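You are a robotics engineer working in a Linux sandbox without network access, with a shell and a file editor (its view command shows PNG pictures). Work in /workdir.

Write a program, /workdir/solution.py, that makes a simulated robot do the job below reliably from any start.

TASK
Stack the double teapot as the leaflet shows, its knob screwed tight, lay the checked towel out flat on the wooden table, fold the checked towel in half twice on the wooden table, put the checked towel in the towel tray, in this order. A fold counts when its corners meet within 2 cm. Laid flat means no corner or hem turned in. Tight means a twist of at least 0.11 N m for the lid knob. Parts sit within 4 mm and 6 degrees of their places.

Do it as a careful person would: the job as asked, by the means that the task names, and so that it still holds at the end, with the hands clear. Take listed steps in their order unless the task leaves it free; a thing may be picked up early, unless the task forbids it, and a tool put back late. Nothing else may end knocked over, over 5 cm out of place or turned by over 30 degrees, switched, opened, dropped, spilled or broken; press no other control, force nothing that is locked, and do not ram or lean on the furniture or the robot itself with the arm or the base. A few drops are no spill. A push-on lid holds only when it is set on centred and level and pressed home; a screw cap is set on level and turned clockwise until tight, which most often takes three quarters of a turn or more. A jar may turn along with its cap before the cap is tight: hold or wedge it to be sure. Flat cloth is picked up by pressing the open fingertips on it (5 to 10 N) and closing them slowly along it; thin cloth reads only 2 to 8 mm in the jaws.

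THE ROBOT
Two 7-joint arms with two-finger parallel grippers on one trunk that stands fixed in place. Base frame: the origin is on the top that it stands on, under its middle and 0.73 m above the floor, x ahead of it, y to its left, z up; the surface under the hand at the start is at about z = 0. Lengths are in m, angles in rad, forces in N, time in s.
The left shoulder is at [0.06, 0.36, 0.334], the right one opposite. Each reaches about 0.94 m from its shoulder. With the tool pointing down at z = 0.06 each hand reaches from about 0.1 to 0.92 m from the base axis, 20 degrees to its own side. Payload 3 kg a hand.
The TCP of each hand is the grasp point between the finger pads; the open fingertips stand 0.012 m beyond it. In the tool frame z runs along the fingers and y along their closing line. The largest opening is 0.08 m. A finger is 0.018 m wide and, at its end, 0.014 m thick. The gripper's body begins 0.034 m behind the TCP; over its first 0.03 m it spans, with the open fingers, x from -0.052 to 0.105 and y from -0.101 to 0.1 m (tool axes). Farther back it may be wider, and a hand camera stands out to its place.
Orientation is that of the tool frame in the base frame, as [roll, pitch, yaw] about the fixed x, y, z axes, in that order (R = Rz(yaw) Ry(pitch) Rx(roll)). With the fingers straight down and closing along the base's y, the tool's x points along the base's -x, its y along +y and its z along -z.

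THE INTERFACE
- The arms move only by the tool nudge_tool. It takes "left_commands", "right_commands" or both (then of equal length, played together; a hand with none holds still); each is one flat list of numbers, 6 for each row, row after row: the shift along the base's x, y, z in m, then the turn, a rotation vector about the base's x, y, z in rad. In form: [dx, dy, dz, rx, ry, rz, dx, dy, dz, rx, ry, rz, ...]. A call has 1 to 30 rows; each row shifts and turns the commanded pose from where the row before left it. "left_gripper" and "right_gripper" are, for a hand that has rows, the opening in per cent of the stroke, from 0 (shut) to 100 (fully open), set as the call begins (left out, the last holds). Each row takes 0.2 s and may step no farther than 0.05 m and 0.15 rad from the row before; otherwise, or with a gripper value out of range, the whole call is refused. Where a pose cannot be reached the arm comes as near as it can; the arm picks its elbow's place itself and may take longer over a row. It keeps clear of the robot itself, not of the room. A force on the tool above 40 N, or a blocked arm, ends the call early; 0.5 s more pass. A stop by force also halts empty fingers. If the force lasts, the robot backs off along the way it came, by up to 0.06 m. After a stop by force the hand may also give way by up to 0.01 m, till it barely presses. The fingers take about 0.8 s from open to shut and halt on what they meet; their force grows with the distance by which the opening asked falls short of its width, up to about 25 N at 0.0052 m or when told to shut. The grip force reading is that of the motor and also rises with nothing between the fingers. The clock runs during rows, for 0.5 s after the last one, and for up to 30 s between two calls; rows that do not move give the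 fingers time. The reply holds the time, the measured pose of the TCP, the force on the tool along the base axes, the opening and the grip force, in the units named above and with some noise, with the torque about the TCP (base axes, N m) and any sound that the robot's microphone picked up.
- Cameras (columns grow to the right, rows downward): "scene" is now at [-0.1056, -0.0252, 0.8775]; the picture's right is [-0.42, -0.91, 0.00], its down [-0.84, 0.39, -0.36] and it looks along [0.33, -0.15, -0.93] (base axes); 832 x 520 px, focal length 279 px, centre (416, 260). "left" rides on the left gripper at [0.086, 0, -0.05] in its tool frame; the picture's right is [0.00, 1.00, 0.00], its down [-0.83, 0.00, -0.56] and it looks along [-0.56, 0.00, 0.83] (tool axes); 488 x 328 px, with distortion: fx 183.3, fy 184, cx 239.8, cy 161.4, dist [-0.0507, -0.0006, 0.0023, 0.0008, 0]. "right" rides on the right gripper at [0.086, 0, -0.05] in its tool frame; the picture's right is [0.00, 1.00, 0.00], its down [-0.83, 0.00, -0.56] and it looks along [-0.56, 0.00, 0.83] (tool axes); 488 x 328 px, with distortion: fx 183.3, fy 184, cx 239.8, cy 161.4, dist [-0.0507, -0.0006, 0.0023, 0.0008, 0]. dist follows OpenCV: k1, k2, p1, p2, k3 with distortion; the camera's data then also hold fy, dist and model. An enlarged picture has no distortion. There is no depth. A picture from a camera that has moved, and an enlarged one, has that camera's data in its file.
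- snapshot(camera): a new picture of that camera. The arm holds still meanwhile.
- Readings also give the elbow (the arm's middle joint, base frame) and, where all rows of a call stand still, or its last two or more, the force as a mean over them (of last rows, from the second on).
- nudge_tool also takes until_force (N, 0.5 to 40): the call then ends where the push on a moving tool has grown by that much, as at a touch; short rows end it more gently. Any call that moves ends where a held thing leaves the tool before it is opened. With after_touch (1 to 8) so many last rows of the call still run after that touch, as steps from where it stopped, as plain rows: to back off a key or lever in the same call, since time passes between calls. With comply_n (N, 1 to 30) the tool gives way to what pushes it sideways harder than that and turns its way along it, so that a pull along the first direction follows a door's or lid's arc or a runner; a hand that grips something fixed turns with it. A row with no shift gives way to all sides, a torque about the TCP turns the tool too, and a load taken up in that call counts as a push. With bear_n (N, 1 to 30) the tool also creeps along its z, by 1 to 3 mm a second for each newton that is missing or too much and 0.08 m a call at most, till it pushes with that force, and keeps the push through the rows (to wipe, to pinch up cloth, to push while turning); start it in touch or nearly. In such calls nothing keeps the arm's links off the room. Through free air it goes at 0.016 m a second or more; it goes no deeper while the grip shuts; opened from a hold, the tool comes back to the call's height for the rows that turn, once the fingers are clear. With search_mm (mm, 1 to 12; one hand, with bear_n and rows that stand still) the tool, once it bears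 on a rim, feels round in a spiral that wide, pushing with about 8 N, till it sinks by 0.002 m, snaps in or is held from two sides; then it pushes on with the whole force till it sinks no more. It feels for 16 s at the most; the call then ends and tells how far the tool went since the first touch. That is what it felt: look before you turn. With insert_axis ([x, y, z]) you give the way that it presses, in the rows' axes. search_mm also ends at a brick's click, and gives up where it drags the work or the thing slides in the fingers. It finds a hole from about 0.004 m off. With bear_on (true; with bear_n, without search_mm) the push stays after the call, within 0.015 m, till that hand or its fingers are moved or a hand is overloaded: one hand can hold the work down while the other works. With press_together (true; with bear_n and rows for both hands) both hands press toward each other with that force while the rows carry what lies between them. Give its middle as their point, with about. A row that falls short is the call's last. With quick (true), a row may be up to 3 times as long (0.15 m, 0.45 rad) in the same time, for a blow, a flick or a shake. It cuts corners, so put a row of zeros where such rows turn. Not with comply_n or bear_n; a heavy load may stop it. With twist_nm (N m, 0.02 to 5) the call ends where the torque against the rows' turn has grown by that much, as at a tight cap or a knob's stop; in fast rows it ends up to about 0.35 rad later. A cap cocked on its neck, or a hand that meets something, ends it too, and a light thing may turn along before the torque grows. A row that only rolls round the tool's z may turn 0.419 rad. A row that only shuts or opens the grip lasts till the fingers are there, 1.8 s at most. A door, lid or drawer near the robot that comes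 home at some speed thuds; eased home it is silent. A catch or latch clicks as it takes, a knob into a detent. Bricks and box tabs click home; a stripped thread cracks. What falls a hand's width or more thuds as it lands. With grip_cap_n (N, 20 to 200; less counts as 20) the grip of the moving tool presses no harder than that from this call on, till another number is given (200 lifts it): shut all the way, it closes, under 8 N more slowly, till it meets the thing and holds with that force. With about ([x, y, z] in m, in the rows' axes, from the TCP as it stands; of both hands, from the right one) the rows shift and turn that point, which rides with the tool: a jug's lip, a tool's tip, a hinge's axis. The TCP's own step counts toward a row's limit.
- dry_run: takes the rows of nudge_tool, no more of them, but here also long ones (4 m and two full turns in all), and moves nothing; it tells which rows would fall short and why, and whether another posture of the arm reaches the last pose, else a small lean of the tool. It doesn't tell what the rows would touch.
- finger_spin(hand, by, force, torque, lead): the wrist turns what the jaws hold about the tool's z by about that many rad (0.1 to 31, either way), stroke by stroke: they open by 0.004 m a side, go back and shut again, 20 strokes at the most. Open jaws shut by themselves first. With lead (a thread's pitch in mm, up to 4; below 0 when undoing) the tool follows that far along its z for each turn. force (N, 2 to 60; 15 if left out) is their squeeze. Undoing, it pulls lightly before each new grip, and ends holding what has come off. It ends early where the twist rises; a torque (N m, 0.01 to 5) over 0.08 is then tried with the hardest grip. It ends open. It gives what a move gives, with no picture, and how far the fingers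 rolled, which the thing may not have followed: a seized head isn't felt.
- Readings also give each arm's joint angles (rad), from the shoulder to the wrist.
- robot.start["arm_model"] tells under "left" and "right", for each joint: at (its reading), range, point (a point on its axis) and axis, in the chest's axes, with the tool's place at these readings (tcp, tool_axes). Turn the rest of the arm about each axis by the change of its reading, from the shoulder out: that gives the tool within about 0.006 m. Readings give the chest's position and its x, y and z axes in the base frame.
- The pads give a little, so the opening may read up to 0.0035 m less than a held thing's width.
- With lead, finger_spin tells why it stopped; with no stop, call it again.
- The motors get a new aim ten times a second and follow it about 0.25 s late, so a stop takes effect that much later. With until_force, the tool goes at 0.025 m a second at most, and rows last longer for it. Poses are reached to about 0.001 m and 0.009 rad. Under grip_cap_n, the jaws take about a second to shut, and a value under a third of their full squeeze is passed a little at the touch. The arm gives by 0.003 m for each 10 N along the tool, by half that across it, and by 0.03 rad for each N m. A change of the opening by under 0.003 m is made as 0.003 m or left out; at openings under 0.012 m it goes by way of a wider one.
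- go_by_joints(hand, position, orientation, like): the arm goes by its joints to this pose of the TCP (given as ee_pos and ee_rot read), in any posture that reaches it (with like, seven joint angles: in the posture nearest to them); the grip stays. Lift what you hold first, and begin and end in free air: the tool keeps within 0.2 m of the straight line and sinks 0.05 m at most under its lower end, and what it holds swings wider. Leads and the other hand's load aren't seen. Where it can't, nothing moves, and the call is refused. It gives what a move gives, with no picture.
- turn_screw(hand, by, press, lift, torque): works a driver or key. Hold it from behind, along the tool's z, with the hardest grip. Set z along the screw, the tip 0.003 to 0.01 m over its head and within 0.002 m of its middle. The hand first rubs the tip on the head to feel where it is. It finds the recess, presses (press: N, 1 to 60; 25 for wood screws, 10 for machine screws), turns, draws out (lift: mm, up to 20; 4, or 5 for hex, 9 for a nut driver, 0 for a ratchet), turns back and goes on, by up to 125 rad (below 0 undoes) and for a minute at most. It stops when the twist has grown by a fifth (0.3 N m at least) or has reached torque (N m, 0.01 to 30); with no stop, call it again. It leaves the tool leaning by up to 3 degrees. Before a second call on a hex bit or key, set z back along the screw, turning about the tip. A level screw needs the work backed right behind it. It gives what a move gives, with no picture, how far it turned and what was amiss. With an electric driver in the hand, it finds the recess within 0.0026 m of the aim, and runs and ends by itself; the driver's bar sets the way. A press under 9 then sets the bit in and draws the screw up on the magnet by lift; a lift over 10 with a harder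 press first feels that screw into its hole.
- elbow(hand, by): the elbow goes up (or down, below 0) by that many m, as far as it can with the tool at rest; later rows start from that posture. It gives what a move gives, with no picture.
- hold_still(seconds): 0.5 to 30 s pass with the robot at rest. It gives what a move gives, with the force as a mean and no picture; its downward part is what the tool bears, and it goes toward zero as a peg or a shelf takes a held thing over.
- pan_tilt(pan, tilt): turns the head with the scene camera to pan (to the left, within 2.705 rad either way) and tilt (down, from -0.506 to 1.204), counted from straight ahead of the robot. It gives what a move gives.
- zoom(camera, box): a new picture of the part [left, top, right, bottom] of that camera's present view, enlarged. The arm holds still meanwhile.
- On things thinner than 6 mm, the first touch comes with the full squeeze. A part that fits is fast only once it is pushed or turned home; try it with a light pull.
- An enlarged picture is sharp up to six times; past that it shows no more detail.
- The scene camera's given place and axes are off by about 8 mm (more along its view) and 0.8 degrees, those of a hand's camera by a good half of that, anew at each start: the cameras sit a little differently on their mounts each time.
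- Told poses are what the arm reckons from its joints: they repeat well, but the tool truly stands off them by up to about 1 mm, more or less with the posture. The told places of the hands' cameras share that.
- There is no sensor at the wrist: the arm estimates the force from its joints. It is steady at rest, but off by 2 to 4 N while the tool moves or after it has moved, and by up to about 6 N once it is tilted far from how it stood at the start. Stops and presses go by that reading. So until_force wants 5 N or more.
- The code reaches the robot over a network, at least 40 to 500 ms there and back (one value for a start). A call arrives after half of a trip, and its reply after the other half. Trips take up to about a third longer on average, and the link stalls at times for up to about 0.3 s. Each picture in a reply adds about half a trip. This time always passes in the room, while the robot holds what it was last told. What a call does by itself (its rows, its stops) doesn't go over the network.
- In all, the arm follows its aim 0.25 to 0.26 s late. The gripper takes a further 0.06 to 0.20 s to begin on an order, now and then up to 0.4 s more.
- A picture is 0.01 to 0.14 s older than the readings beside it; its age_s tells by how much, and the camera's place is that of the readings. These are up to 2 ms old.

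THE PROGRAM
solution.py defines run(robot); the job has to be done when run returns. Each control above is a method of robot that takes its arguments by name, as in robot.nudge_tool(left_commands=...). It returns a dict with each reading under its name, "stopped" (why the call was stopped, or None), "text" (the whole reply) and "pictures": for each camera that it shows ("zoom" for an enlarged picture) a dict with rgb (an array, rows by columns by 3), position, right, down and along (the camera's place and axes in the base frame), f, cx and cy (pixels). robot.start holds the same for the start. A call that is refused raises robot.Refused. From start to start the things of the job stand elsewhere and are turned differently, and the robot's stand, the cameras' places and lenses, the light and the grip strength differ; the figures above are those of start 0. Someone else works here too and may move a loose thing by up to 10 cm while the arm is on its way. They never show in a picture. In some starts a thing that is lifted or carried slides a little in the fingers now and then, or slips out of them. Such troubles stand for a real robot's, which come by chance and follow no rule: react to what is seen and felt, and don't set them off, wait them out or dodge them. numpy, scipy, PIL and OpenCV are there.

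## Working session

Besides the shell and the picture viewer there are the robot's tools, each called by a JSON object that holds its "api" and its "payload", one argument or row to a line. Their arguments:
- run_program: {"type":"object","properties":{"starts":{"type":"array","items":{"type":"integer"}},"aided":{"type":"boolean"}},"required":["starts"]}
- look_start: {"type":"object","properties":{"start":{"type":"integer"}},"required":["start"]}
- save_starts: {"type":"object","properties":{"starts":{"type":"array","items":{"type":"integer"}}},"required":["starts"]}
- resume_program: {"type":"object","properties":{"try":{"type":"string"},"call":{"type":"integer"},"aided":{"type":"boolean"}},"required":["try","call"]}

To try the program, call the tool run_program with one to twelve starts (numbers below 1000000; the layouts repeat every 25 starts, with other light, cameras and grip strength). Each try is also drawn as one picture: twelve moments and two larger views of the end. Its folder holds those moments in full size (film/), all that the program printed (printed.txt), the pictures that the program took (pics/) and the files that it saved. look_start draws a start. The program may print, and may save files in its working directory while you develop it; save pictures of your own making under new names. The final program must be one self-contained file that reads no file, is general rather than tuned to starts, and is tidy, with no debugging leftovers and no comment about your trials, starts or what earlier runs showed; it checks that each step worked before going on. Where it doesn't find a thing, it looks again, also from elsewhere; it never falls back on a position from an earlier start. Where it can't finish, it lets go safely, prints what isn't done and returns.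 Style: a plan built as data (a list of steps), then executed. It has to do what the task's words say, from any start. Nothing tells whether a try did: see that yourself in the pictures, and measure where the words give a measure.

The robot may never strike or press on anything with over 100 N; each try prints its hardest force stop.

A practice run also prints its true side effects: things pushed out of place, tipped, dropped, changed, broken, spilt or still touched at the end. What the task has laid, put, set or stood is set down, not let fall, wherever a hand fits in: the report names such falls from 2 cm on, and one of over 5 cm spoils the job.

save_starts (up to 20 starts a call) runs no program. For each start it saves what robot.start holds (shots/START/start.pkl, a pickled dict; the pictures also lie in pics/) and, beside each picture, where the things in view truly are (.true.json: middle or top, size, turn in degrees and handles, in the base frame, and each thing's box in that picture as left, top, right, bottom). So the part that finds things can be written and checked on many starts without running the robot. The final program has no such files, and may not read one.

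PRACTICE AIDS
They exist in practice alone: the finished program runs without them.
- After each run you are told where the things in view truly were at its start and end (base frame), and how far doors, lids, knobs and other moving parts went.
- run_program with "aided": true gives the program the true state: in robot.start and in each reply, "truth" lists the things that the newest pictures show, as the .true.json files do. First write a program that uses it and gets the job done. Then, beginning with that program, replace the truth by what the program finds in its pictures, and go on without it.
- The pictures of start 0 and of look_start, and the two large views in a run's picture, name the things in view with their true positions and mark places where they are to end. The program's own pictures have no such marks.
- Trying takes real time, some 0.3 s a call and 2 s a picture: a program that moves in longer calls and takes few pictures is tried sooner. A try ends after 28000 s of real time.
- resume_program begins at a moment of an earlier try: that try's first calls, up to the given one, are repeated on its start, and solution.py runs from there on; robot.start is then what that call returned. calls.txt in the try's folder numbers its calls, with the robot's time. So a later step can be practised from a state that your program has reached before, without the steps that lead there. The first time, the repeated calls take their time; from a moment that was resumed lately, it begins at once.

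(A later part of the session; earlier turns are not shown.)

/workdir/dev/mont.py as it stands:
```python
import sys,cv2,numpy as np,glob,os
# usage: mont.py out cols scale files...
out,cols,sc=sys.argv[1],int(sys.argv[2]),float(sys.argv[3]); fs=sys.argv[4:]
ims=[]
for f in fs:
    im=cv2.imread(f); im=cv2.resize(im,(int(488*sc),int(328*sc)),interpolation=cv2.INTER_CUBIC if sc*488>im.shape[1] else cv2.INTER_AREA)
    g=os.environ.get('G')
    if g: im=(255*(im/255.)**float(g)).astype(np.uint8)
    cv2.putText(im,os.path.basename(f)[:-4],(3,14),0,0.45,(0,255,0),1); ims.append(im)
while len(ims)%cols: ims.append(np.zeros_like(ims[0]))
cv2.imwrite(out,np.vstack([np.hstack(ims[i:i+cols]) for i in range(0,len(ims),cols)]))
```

{"api": "run_program", "payload": {
  "starts": [9,8,4,5],
  "aided": true
}}

```text
start 9: the program ran to its end; ended at 65 s after 37 calls; force stops 2, the hardest at 53 N; side effects: none; picture: runs/013_start9/film.png
truly, at the start (base frame, m): enamel kettle middle [0.523, -0.28, 0.06], turned 45.0 degrees; enamel teapot middle [0.608, -0.411, 0.05], turned 45.0 degrees; tea strainer middle [0.743, -0.435, 0.028], turned 123.0 degrees; teapot lid middle [0.653, -0.172, 0.03], turned -129.0 degrees; knob collar middle [0.801, -0.359, 0.004], turned 76.0 degrees; lid knob middle [0.719, -0.314, 0.02], turned 67.0 degrees; checked towel middle [0.354, -0.063, 0.01], its own corners [[0.539, -0.028, 0.001], [0.317, 0.134, 0.001], [0.353, -0.07, 0.013], [0.375, -0.267, 0.002]], 59% lying open; wooden table top [0.23, -0.216, 0.0], turned 135.0 degrees; towel tray top [0.164, 0.176, 0.004], turned 123.0 degrees; teapot leaflet middle [0.409, -0.563, 0.133], turned 140.0 degrees; drying board middle [0.587, -0.304, 0.005],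 turned 135.0 degrees
truly, at the end (base frame, m): enamel kettle middle [0.523, -0.28, 0.06], turned 45.0 degrees; enamel teapot middle [0.608, -0.411, 0.05], turned 45.0 degrees; tea strainer middle [0.743, -0.435, 0.028], turned 123.0 degrees; teapot lid middle [0.653, -0.172, 0.03], turned -129.0 degrees; knob collar middle [0.801, -0.359, 0.004], turned 76.0 degrees; lid knob middle [0.719, -0.314, 0.02], turned 67.0 degrees; checked towel middle [0.338, -0.106, 0.009], its own corners [[0.454, -0.233, 0.011], [0.21, -0.01, 0.006], [0.183, 0.032, 0.001], [0.453, -0.231, 0.01]], 37% lying open; wooden table top [0.23, -0.216, 0.0], turned 135.0 degrees; towel tray top [0.164, 0.176, 0.004], turned 123.0 degrees; teapot leaflet middle [0.409, -0.563, 0.133], turned 140.0 degrees; drying board middle [0.587, -0.304, 0.005], turned 135.0 degrees; towel tray middle [0.164, 0.176, 0.015], turned 123.0 degrees
STOP stopped in row 1 (left hand): the force on the tool passed its limit a
l z0.0143 F2.3 gap0.0479 g0 | l z0.0142 F3.9 gap0.0479 g0 | l z0.0142 F4.3 gap0.0028 g13 | l z0.0144 F0.5 gap0.0028 g12
r z0.0144 F1.6 gap0.0479 g0 | r z0.0141 F4.8 gap0.0479 g0 | r z0.0140 F7.2 gap0.0025 g24
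l z0.0604 F-2.8 gap0.0028 g13 r z0.0584 F-0.2 gap0.0025 g25
l z0.3598 F-0.9 gap0.0028 g12 r z0.3603 F0.2 gap0.0025 g25
hang [[0.4, -0.247, 0.336], [0.191, -0.04, 0.333], [0.175, 0.001, 0.106], [0.431, -0.262, 0.101]] 0.2 0.36
laid [[0.566, -0.072, 0.0], [0.377, 0.146, 0.001], [0.19, 0.009, 0.001], [0.437, -0.247, 0.003]] 0.71 0.039
flat [[0.56, -0.091, 0.001], [0.393, 0.159, 0.001], [0.19, 0.009, 0.001], [0.437, -0.247, 0.003]] 0.72 0.039
[np.float64(0.199), np.float64(0.301), np.float64(0.252), np.float64(0.356)]
l z0.0147 F-0.3 gap0.0482 g0 | l z0.0143 F3.9 gap0.0482 g0 | l z0.0143 F5.1 gap0.0025 g33
r z0.0164 F2.8 gap0.0479 g0 | r z0.0161 F5.4 gap0.0479 g0 | r z0.0170 F9.8 gap0.0101 g31
STOP stopped in row 20 (right hand): the force on the tool passed its limit at 53 N (the readings are from after the stop); the commanded pose is now the measured one
l z0.0423 F-0.6 gap0.0025 g33 r z0.0419 F2.5 gap0.0042 g33
over [[0.451, -0.242, 0.011], [0.218, 0.005, 0.015], [0.183, 0.032, 0.001], [0.453, -0.231, 0.01]] 0.35 0.051
fold1 [[0.454, -0.233, 0.011], [0.21, -0.01, 0.006], [0.183, 0.032, 0.001], [0.453, -0.231, 0.01]] 0.37 0.041
err [(np.float64(0.04879036790187178), np.float64(-0.010606601717798207)), (np.float64(0.0021213203435596446), np.float64(-0.0007071067811865477))]
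155.68939590454102

start 8: the program ran to its end; ended at 85 s after 36 calls; force stops 2, the hardest at 40 N; side effects: none; picture: runs/013_start8/film.png
truly, at the start (base frame, m): enamel kettle middle [0.559, -0.315, 0.06], turned 45.0 degrees; enamel teapot middle [0.643, -0.446, 0.05], turned 45.0 degrees; tea strainer middle [0.796, -0.44, 0.028], turned -114.0 degrees; teapot lid middle [0.777, -0.231, 0.021], turned -125.0 degrees; knob collar middle [0.536, -0.085, 0.005], turned 112.0 degrees; lid knob middle [0.751, -0.489, 0.01], turned 125.0 degrees; checked towel middle [0.393, -0.059, 0.01], its own corners [[0.577, -0.021, 0.001], [0.353, 0.137, 0.001], [0.391, -0.066, 0.012], [0.418, -0.262, 0.002]], 59% lying open; wooden table top [0.265, -0.251, 0.0], turned 135.0 degrees; towel tray top [0.192, 0.142, 0.004], turned 139.0 degrees; teapot leaflet middle [0.46, -0.613, 0.133], turned 139.0 degrees; drying board middle [0.622, -0.339, 0.005], turned 135.0 degrees
truly, at the end (base frame, m): enamel kettle middle [0.559, -0.315, 0.06], turned 45.0 degrees; enamel teapot middle [0.643, -0.446, 0.05], turned 45.0 degrees; tea strainer middle [0.796, -0.44, 0.028], turned -114.0 degrees; teapot lid middle [0.777, -0.231, 0.021], turned -125.0 degrees; knob collar middle [0.542, -0.045, 0.004], turned 91.0 degrees; lid knob middle [0.751, -0.489, 0.01], turned 125.0 degrees; checked towel middle [0.36, -0.167, 0.01], its own corners [[0.469, -0.219, 0.004], [0.277, -0.061, 0.003], [0.232, -0.002, 0.001], [0.492, -0.24, 0.002]], 32% lying open; wooden table top [0.265, -0.251, 0.0], turned 135.0 degrees; towel tray top [0.192, 0.142, 0.004], turned 139.0 degrees; teapot leaflet middle [0.46, -0.613, 0.133], turned 139.0 degrees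; drying board middle [0.622, -0.339, 0.005], turned 135.0 degrees; towel tray middle [0.192, 0.142, 0.015], turned 139.0 degrees
l z0.0136 F1.9 gap0.0479 g0 | l z0.0136 F1.7 gap0.0479 g0 | l z0.0135 F2.5 gap0.0030 g12
r z0.0134 F2.0 gap0.0479 g0 | r z0.0132 F5.4 gap0.0483 g0 | r z0.0133 F4.4 gap0.0023 g15
l z0.0604 F-1.2 gap0.0030 g13 r z0.0578 F-0.2 gap0.0023 g15
l z0.3599 F-0.2 gap0.0030 g12 r z0.3597 F-1.3 gap0.0023 g15
hang [[0.408, -0.281, 0.333], [0.223, -0.08, 0.339], [0.117, -0.087, 0.13], [0.434, -0.297, 0.106]] 0.2 0.368
STOP stopped in row 4 (right hand): the force on the tool passed its limit at 40 N (the readings are from after the stop); the commanded pose is now the measured one
laid [[0.58, -0.111, 0.001], [0.401, 0.103, 0.001], [0.18, -0.029, 0.025], [0.445, -0.299, 0.002]] 0.84 0.03
flat [[0.571, -0.1, 0.009], [0.395, 0.12, 0.001], [0.18, -0.029, 0.025], [0.445, -0.299, 0.002]] 0.85 0.032
[np.float64(0.236), np.float64(0.282), np.float64(0.263), np.float64(0.379)]
l z0.0138 F0.2 gap0.0483 g0 | l z0.0136 F4.7 gap0.0483 g0 | l z0.0136 F5.2 gap0.0030 g9
r z0.0155 F2.4 gap0.0483 g0 | r z0.0152 F5.4 gap0.0483 g0 | r z0.0169 F7.2 gap0.0034 g30
STOP stopped in row 18 (right hand): the force on the tool passed its limit at 40 N (the readings are from after the stop); the commanded pose is now the measured one
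l z0.0815 F-1.2 gap0.0030 g9 r z0.0764 F-0.4 gap0.0034 g30
over [[0.478, -0.215, 0.044], [0.233, -0.025, 0.056], [0.22, -0.002, 0.001], [0.492, -0.239, 0.002]] 0.28 0.087
fold1 [[0.469, -0.219, 0.004], [0.277, -0.061, 0.003], [0.232, -0.002, 0.001], [0.492, -0.24, 0.002]] 0.32 0.031
err [(np.float64(0.07353910524340095), np.float64(-0.009899494936611634)), (np.float64(-0.0311126983722081), np.float64(-0.0014142135623731239))]
214.15792679786682

start 4: the program ran to its end; ended at 71 s after 37 calls; force stops 1, the hardest at 40 N; side effects: none; picture: runs/013_start4/film.png
truly, at the start (base frame, m): enamel kettle middle [0.577, -0.32, 0.06], turned 46.0 degrees; enamel teapot middle [0.664, -0.449, 0.05], turned 46.0 degrees; tea strainer middle [0.853, -0.41, 0.026], turned 29.0 degrees; teapot lid middle [0.734, -0.272, 0.03], turned 136.0 degrees; knob collar middle [0.445, -0.237, 0.004], turned 134.0 degrees; lid knob middle [0.782, -0.232, 0.01], turned -175.0 degrees; checked towel middle [0.381, -0.027, 0.01], its own corners [[0.568, -0.008, 0.001], [0.358, 0.173, 0.001], [0.378, -0.034, 0.013], [0.386, -0.232, 0.002]], 60% lying open; wooden table top [0.265, -0.251, 0.0], turned 135.0 degrees; towel tray top [0.193, 0.149, 0.004], turned 146.0 degrees; teapot leaflet middle [0.469, -0.655, 0.133], turned 119.0 degrees; drying board middle [0.641, -0.342, 0.005], turned 136.0 degrees
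truly, at the end (base frame, m): enamel kettle middle [0.577, -0.32, 0.06], turned 46.0 degrees; enamel teapot middle [0.664, -0.449, 0.05], turned 46.0 degrees; tea strainer middle [0.853, -0.41, 0.026], turned 29.0 degrees; teapot lid middle [0.734, -0.272, 0.03], turned 136.0 degrees; lid knob middle [0.782, -0.232, 0.01], turned -175.0 degrees; checked towel middle [0.357, -0.132, 0.006], its own corners [[0.502, -0.254, 0.004], [0.19, -0.031, 0.012], [0.183, -0.037, 0.001], [0.484, -0.281, 0.001]], 41% lying open; wooden table top [0.265, -0.251, 0.0], turned 135.0 degrees; towel tray top [0.193, 0.149, 0.004], turned 146.0 degrees; teapot leaflet middle [0.469, -0.655, 0.133], turned 119.0 degrees; towel tray middle [0.193, 0.149, 0.015], turned 146.0 degrees; drying board middle [0.641, -0.342, 0.005], turned 136.0 degrees
STOP stopped in row 1 (left hand): the force on the tool passed its limit a
l z0.0138 F13.6 gap0.0439 g0 | l z0.0143 F0.4 gap0.0439 g0 | l z0.0138 F2.8 gap0.0308 g0 | l z0.0143 F1.2 gap0.0031 g2
r z0.0139 F-0.6 gap0.0439 g0 | r z0.0136 F3.8 gap0.0439 g0 | r z0.0136 F5.0 gap0.0029 g7
l z0.0601 F-1.1 gap0.0031 g2 r z0.0586 F-0.2 gap0.0029 g7
l z0.3612 F-0.9 gap0.0031 g3 r z0.3597 F-1.0 gap0.0029 g6
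hang [[0.42, -0.279, 0.347], [0.21, -0.069, 0.348], [0.151, -0.064, 0.095], [0.424, -0.303, 0.084]] 0.2 0.362
laid [[0.601, -0.098, 0.005], [0.39, 0.112, 0.004], [0.177, -0.043, 0.001], [0.458, -0.286, 0.001]] 0.78 0.036
flat [[0.611, -0.089, 0.001], [0.404, 0.127, 0.001], [0.177, -0.043, 0.001], [0.458, -0.286, 0.001]] 0.79 0.036
[np.float64(0.249), np.float64(0.299), np.float64(0.284), np.float64(0.371)]
l z0.0141 F0.8 gap0.0439 g0 | l z0.0137 F5.3 gap0.0439 g0 | l z0.0138 F5.2 gap0.0035 g2
r z0.0137 F0.7 gap0.0439 g0 | r z0.0135 F3.8 gap0.0441 g1 | r z0.0139 F4.9 gap0.0038 g3
l z0.0179 F0.9 gap0.0026 g20 r z0.0166 F3.3 gap0.0038 g4
over [[0.466, -0.277, 0.006], [0.185, -0.033, 0.005], [0.183, -0.036, 0.001], [0.473, -0.288, 0.001]] 0.41 0.024
fold1 [[0.502, -0.254, 0.004], [0.19, -0.031, 0.012], [0.183, -0.037, 0.001], [0.484, -0.281, 0.001]] 0.41 0.024
err [(np.float64(0.0007071067811865525), np.float64(0.009192388155425122)), (np.float64(-0.0063639610306789355), np.float64(0.031819805153394665))]
170.5838646888733

start 5: the program ran to its end; ended at 76 s after 36 calls; force stops 1, the hardest at 40 N; side effects: none; picture: runs/013_start5/film.png
truly, at the start (base frame, m): enamel kettle middle [0.559, -0.315, 0.06], turned 45.0 degrees; enamel teapot middle [0.733, -0.476, 0.045], turned 49.0 degrees; tea strainer middle [0.85, -0.352, 0.032], turned -153.0 degrees; teapot lid middle [0.762, -0.23, 0.026], turned 89.0 degrees; knob collar middle [0.516, -0.124, 0.004], turned 52.0 degrees; lid knob middle [0.677, -0.117, 0.01], turned -78.0 degrees; checked towel middle [0.387, -0.03, 0.01], its own corners [[0.573, -0.005, 0.001], [0.36, 0.169, 0.001], [0.385, -0.038, 0.012], [0.399, -0.235, 0.002]], 60% lying open; wooden table top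 [0.265, -0.251, 0.0], turned 135.0 degrees; towel tray top [0.156, 0.129, 0.004], turned 133.0 degrees; teapot leaflet middle [0.49, -0.661, 0.133], turned 138.0 degrees; drying board middle [0.622, -0.339, 0.005], turned 135.0 degrees
truly, at the end (base frame, m): enamel kettle middle [0.56, -0.317, 0.06], turned 45.0 degrees; enamel teapot middle [0.733, -0.476, 0.045], turned 49.0 degrees; tea strainer middle [0.85, -0.352, 0.032], turned -153.0 degrees; teapot lid middle [0.762, -0.23, 0.026], turned 89.0 degrees; knob collar middle [0.516, -0.124, 0.004], turned 52.0 degrees; lid knob middle [0.677, -0.117, 0.01], turned -78.0 degrees; checked towel middle [0.316, -0.113, 0.008], its own corners [[0.465, -0.222, 0.014], [0.195, 0.001, 0.005], [0.154, -0.022, 0.001], [0.451, -0.273, 0.002]], 37% lying open; wooden table top [0.265, -0.251, 0.0], turned 135.0 degrees; towel tray top [0.156, 0.129, 0.004], turned 133.0 degrees; drying board middle [0.622, -0.339, 0.005], turned 135.0 degrees; teapot leaflet middle [0.49, -0.661, 0.133], turned 138.0 degrees; towel tray middle [0.156, 0.129, 0.015], turned 133.0 degrees
l z0.0138 F3.1 gap0.0480 g1 | l z0.0143 F2.4 gap0.0480 g0 | l z0.0140 F2.3 gap0.0025 g23
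r z0.0134 F2.7 gap0.0480 g0 | r z0.0132 F6.1 gap0.0480 g0 | r z0.0132 F6.4 gap0.0028 g8
l z0.0597 F0.5 gap0.0025 g23 r z0.0586 F3.2 gap0.0027 g7
l z0.3607 F0.5 gap0.0025 g23 r z0.3603 F1.1 gap0.0027 g8
hang [[0.402, -0.265, 0.337], [0.228, -0.08, 0.328], [0.133, -0.052, 0.13], [0.411, -0.316, 0.102]] 0.2 0.367
laid [[0.587, -0.087, 0.001], [0.408, 0.111, 0.001], [0.172, -0.004, 0.001], [0.44, -0.293, 0.002]] 0.86 0.025
flat [[0.626, -0.079, 0.002], [0.411, 0.119, 0.001], [0.172, -0.004, 0.001], [0.44, -0.293, 0.002]] 0.89 0.024
[np.float64(0.284), np.float64(0.292), np.float64(0.269), np.float64(0.394)]
l z0.0139 F0.9 gap0.0385 g0 | l z0.0135 F4.7 gap0.0477 g0 | l z0.0136 F4.0 gap0.0027 g23
r z0.0138 F2.3 gap0.0385 g0 | r z0.0134 F7.1 gap0.0479 g0 | r z0.0134 F6.0 gap0.0029 g2
STOP stopped in row 20 (right hand): the force on the tool passed its limit at 40 N (the readings are from after the stop); the commanded pose is now the measured one
l z0.0521 F0.7 gap0.0027 g23 r z0.0506 F0.7 gap0.0000 g18
over [[0.465, -0.222, 0.014], [0.205, -0.003, 0.025], [0.154, -0.022, 0.001], [0.451, -0.273, 0.002]] 0.37 0.063
fold1 [[0.465, -0.222, 0.014], [0.195, 0.001, 0.005], [0.154, -0.022, 0.001], [0.451, -0.273, 0.002]] 0.37 0.04
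err [(np.float64(0.012727922061357859), np.float64(0.04525483399593905)), (np.float64(-0.026162950903902266), np.float64(0.04596194077712561))]
182.49047660827637
```

```bash
cd /workdir; python3 dev/mont.py pics/a.png 4 0.75 $(for s in 9 8 4 5; do ls runs/013_start$s/pics/*zoom.png | sed -n '1p;3p;4p;5p'; done)
```

```text
(no output)
```

View /workdir/pics/a.png

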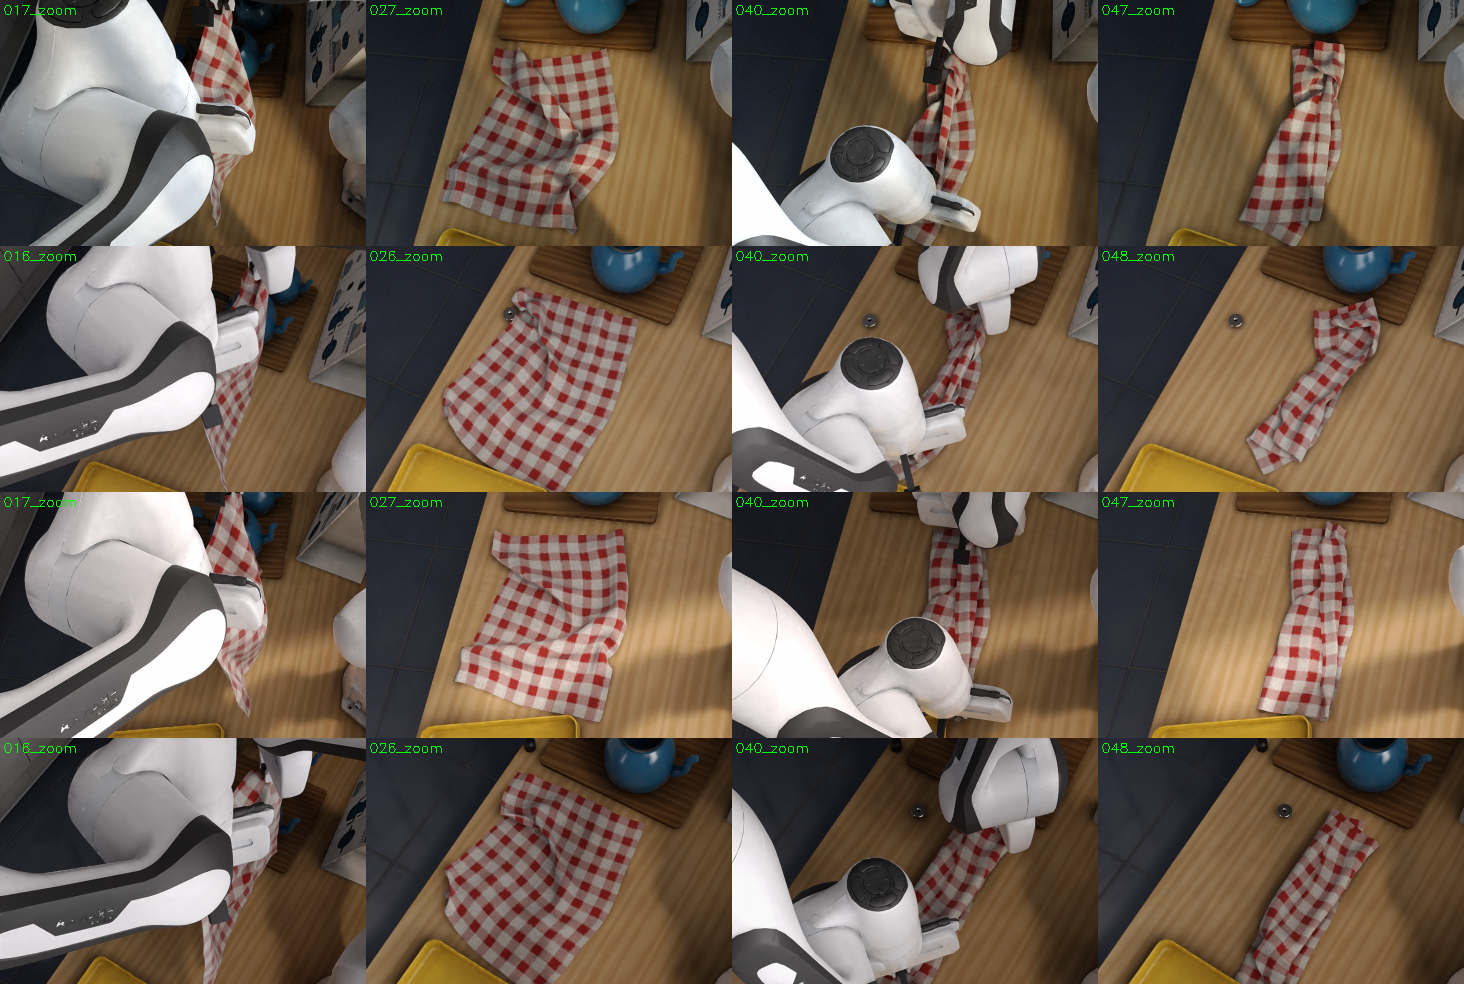

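```bash
cd /workdir; cat > dev/truth.py <<'EOF'
import json,pickle,numpy as np
def truth(s):
    T={}
    for c in ['left','right','scene']:
        for t in json.load(open(f'/workdir/shots/{s}/pics/000_{c}.true.json'))['things']: T[t['name']]=t
    if 'drying board' not in T:
        k=T['enamel kettle']; B={2:(0.424,-0.586,90),3:(0.667,-0.374,134),14:(0.661,-0.360,140),22:(0.634,-0.409,136)}[s]
        T['drying board']=dict(centre=[B[0],B[1],0.005],size=[0.29,0.32,0.01],yaw=B[2])
    if 'teapot leaflet' not in T: T['teapot leaflet']=dict(centre=[0.1,-0.71,0.133],size=[0.42,0.193,0.265],yaw=90)
    return T
def start(s): return pickle.load(open(f'/workdir/shots/{s}/start.pkl','rb'))
def rect(t):
    c=np.array(t.get('centre',t.get('top'))[:2]); a=np.radians(t['yaw']); u=np.array([np.cos(a),np.sin(a)]); v=np.array([-u[1],u[0]])
    return np.array([c+u*t['size'][0]/2*i+v*t['size'][1]/2*j for i,j in ((1,1),(1,-1),(-1,-1),(-1,1))])
EOF
python3 - <<'EOF'
import sys; sys.path.insert(0,'dev')
from truth import *
import cv2
ims=[]
for s in range(25):
    T=truth(s); im=np.full((300,310,3),255,np.uint8)
    a=np.radians(T['wooden table']['yaw']); t=-np.array([np.cos(a),np.sin(a)]); sv=np.array([-t[1],t[0]])
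    px=lambda p:np.round(np.stack([(np.atleast_2d(p)@t+0.25)*230,(0.7-np.atleast_2d(p)@sv)*230],1)).astype(np.int32)
    for n,col in (('wooden table',(0,100,200)),('towel tray',(0,200,200)),('drying board',(0,50,100)),('teapot leaflet',(100,100,100)),('enamel kettle',(200,0,0)),('enamel teapot',(200,100,0))):
        cv2.polylines(im,[px(rect(T[n]))],True,col,1)
    cv2.polylines(im,[px(np.array(T['checked towel']['corners'])[:,:2])],True,(0,0,255),1)
    for n,col in (('tea strainer',(120,120,120)),('teapot lid',(255,0,0)),('knob collar',(0,160,0)),('lid knob',(0,0,0))):
        cv2.circle(im,tuple(px(np.array(T[n]['centre'][:2]))[0].tolist()),int(T[n]['size'][0]/2*230),col,-1)
    for p,rs in (((0.06,-0.36),(0.1,0.28,0.79)),((0.06,0.36),(0.1,0.79)),((0,0),(0.06,))):
        for r in rs: cv2.circle(im,tuple(px(np.array(p))[0].tolist()),int(r*230),(200,200,200) if r>0.2 else (0,0,0),1)
    cv2.putText(im,str(s),(5,20),0,0.6,(0,0,0),2); ims.append(im)
    print(s,'tray t max %.3f board t min %.3f gap %.3f'%((rect(T['towel tray'])@t).max(),(rect(T['drying board'])@t).min(),(rect(T['drying board'])@t).min()-(rect(T['towel tray'])@t).max()),end=' | ')
cv2.imwrite('pics/a.png',np.vstack([np.hstack(ims[i*5:i*5+5]) for i in range(5)]))
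EOF
```

```text
0 tray t max 0.153 board t min 0.535 gap 0.381 | 1 tray t max 0.214 board t min 0.585 gap 0.372 | 2 tray t max 0.037 board t min 0.441 gap 0.404 | 3 tray t max 0.188 board t min 0.588 gap 0.400 | 4 tray t max 0.154 board t min 0.547 gap 0.393 | 5 tray t max 0.123 board t min 0.535 gap 0.411 | 6 tray t max 0.142 board t min 0.535 gap 0.392 | 7 tray t max 0.155 board t min 0.535 gap 0.379 | 8 tray t max 0.144 board t min 0.535 gap 0.391 | 9 tray t max 0.116 board t min 0.485 gap 0.369 | 10 tray t max 0.054 board t min 0.435 gap 0.381 | 11 tray t max 0.160 board t min 0.535 gap 0.374 | 12 tray t max 0.112 board t min 0.535 gap 0.423 | 13 tray t max 0.098 board t min 0.485 gap 0.387 | 14 tray t max 0.122 board t min 0.564 gap 0.442 | 15 tray t max 0.141 board t min 0.535 gap 0.394 | 16 tray t max 0.012 board t min 0.435 gap 0.423 | 17 tray t max 0.137 board t min 0.535 gap 0.398 | 18 tray t max 0.091 board t min 0.555 gap 0.464 | 19 tray t max 0.093 board t min 0.584 gap 0.491 | 20 tray t max 0.090 board t min 0.535 gap 0.444 | 21 tray t max 0.129 board t min 0.535 gap 0.405 | 22 tray t max 0.143 board t min 0.590 gap 0.447 | 23 tray t max 0.118 board t min 0.535 gap 0.417 | 24 tray t max 0.033 board t min 0.435 gap 0.402 | 
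```

View /workdir/pics/a.png

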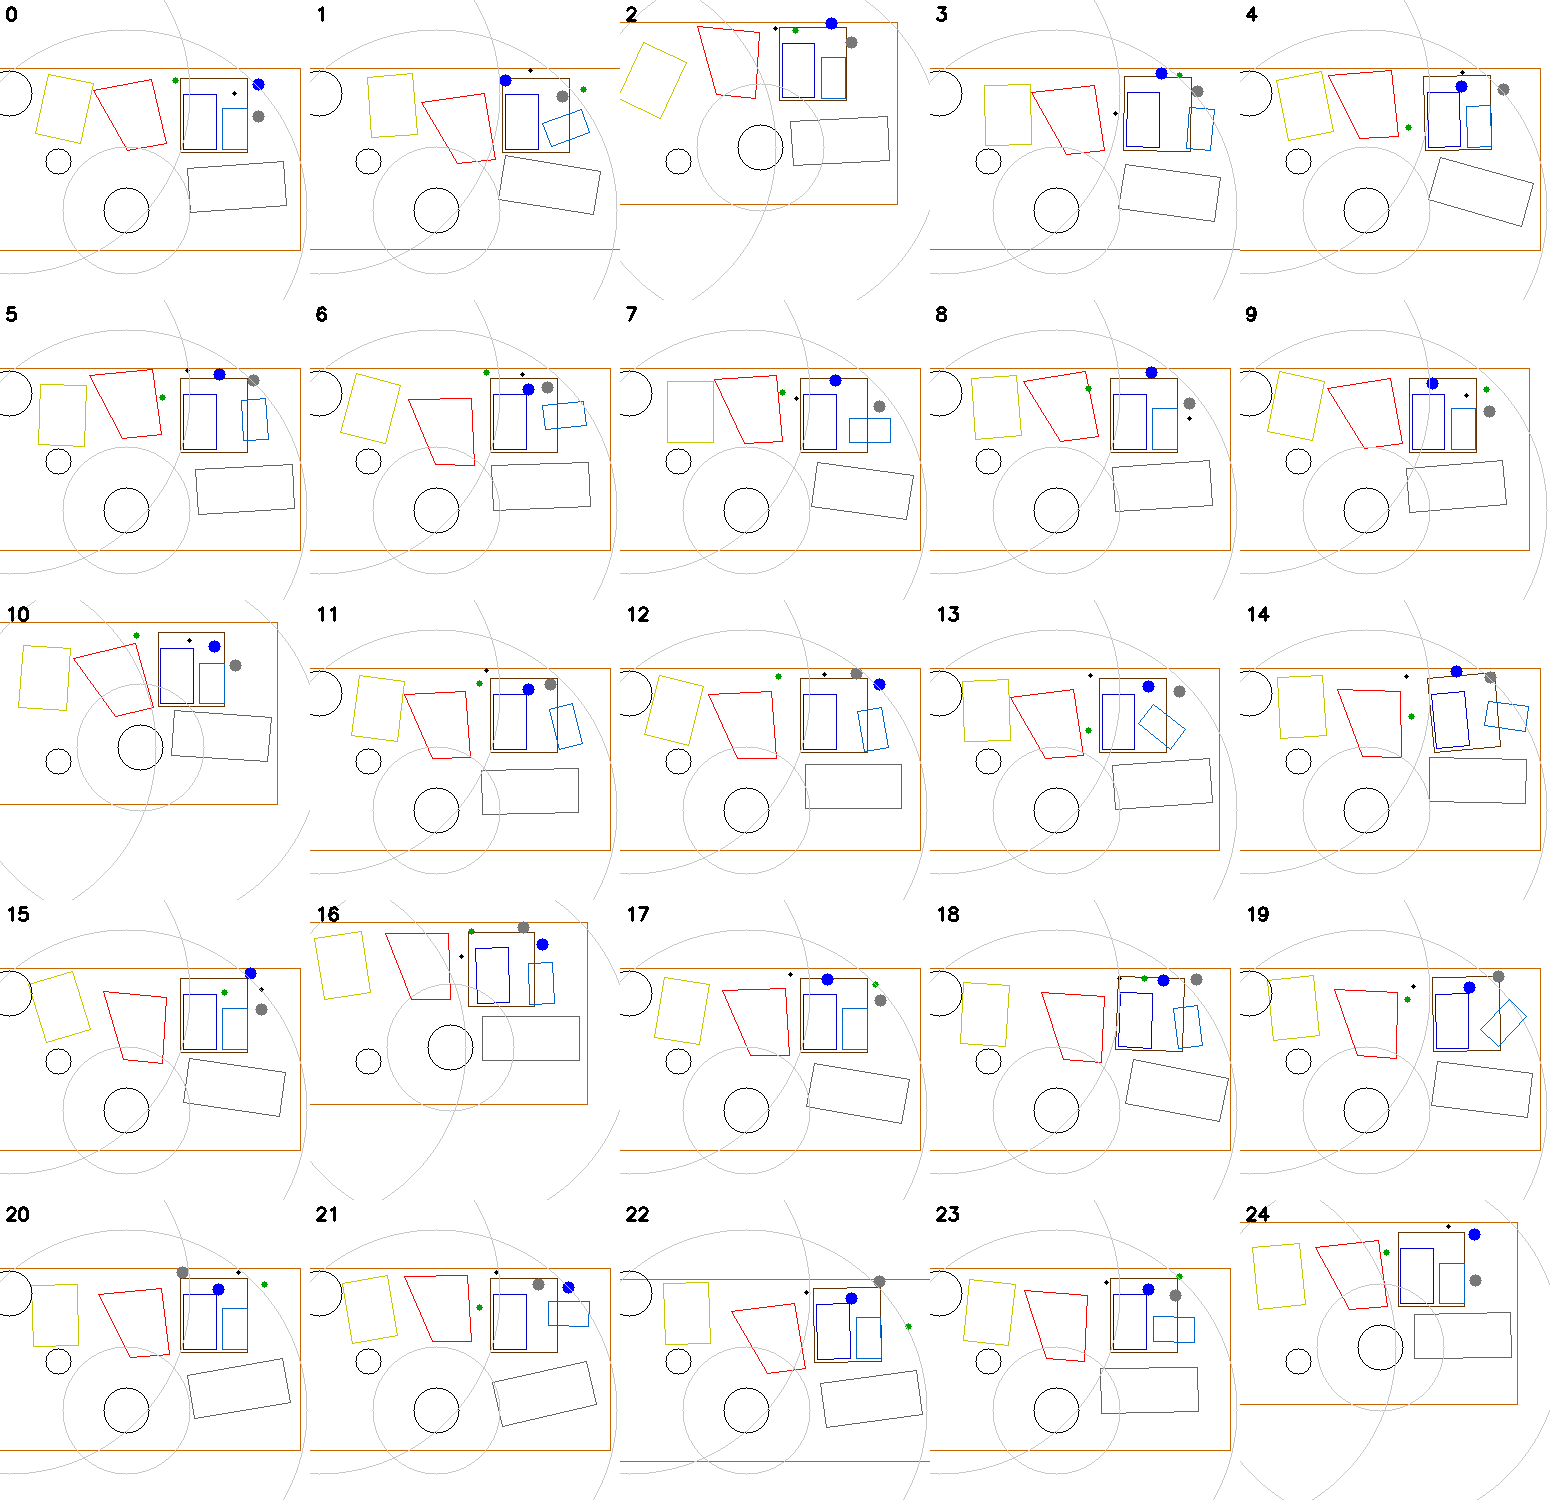

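```bash
cd /workdir
cat > dev/vis.py <<'EOF'
import numpy as np, cv2
from scipy.spatial.transform import Rotation as Rot
from scipy.optimize import least_squares
UP=np.array([0,0,1.])
def unit(v):
    v=np.asarray(v,float); return v/np.maximum(np.linalg.norm(v,axis=-1,keepdims=True),1e-12)
class View:
    def __init__(s,P,mount=np.zeros(6)):
        s.rgb=P['rgb']; s.f=P['f']; s.c=np.array([P['cx'],P['cy']])-0.5
        s.p0=np.array(P['position']); s.A0=Rot.from_matrix(np.array([P['right'],P['down'],P['along']])).as_matrix(); s.set(mount)
        L=np.log(cv2.GaussianBlur(s.rgb.astype(np.float32),(0,0),1.0)+12)
        s.gx=cv2.Sobel(L,cv2.CV_32F,1,0,ksize=3,scale=1/8); s.gy=cv2.Sobel(L,cv2.CV_32F,0,1,ksize=3,scale=1/8)
        I=cv2.GaussianBlur(s.rgb.astype(np.float32),(0,0),1.0)
        s.ix=cv2.Sobel(I,cv2.CV_32F,1,0,ksize=3,scale=1/8); s.iy=cv2.Sobel(I,cv2.CV_32F,0,1,ksize=3,scale=1/8)
    def set(s,m):
        s.p=s.p0+m[:3]@s.A0; s.A=Rot.from_rotvec(m[3:]).as_matrix()@s.A0
    def px(s,X):
        d=(np.asarray(X)-s.p)@s.A.T; return s.f*d[...,:2]/d[...,2:]+s.c
    def ray(s,uv):
        uv=(np.asarray(uv,float)-s.c)/s.f; return np.concatenate([uv,np.ones_like(uv[...,:1])],-1)@s.A
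    def at(s,uv,z):
        d=s.ray(uv); return s.p+d*((z-s.p[2])/d[...,2:])
def sample(im,uv):
    uv=uv.astype(np.float32); return cv2.remap(im,uv[...,0],uv[...,1],cv2.INTER_LINEAR,borderMode=cv2.BORDER_CONSTANT)
def circ(r,z,n=90):
    a=np.arange(n)*2*np.pi/n; return np.stack([r*np.cos(a),r*np.sin(a),z+0*a],1),np.stack([-np.sin(a),np.cos(a),0*a],1)
def edges(v,X,T,w):
    uv=v.px(X); t=unit(v.px(X+T*1e-4)-uv); n=np.stack([t[:,1],-t[:,0]],1)
    k=np.arange(-w,w+0.01,0.5); S=uv[:,None]+k[None,:,None]*n[:,None]
    g=np.linalg.norm(sample(v.ix,S)*n[:,None,:1]+sample(v.iy,S)*n[:,None,1:],axis=2)
    return uv,n,k,g
EOF
cat > dev/t1.py <<'EOF'
import pickle,sys; sys.path.insert(0,'dev')
from vis import *
np.set_printoptions(precision=4,suppress=True,linewidth=150)
views,T=pickle.load(open('runs/007_start9/views.pkl','rb'))
# rectified radial strips around the rims, uncalibrated
out=[]
for n,l,P in views:
    v=View(P); c=np.array(T[n]['centre']); z=T[n]['foot_top_z'][1]
    g=np.linspace(-0.06,0.06,240); X=np.stack(list(np.meshgrid(c[0]+g,c[1]+g))+[np.full((240,240),z)],-1)
    im=sample(v.rgb,v.px(X))[...,::-1]; im=(255*(im/255.)**0.6).astype(np.uint8).copy()
    for r in ((0.043,0.047) if 'kettle' in n else (0.025,0.03)): cv2.circle(im,(120,120),int(r*2000),(0,255,0),1)
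    out.append(im)
cv2.imwrite('pics/a.png',np.vstack([np.hstack(out[:7]),np.hstack(out[7:])]))
EOF
python3 dev/t1.py
```

```text
(no output)
```

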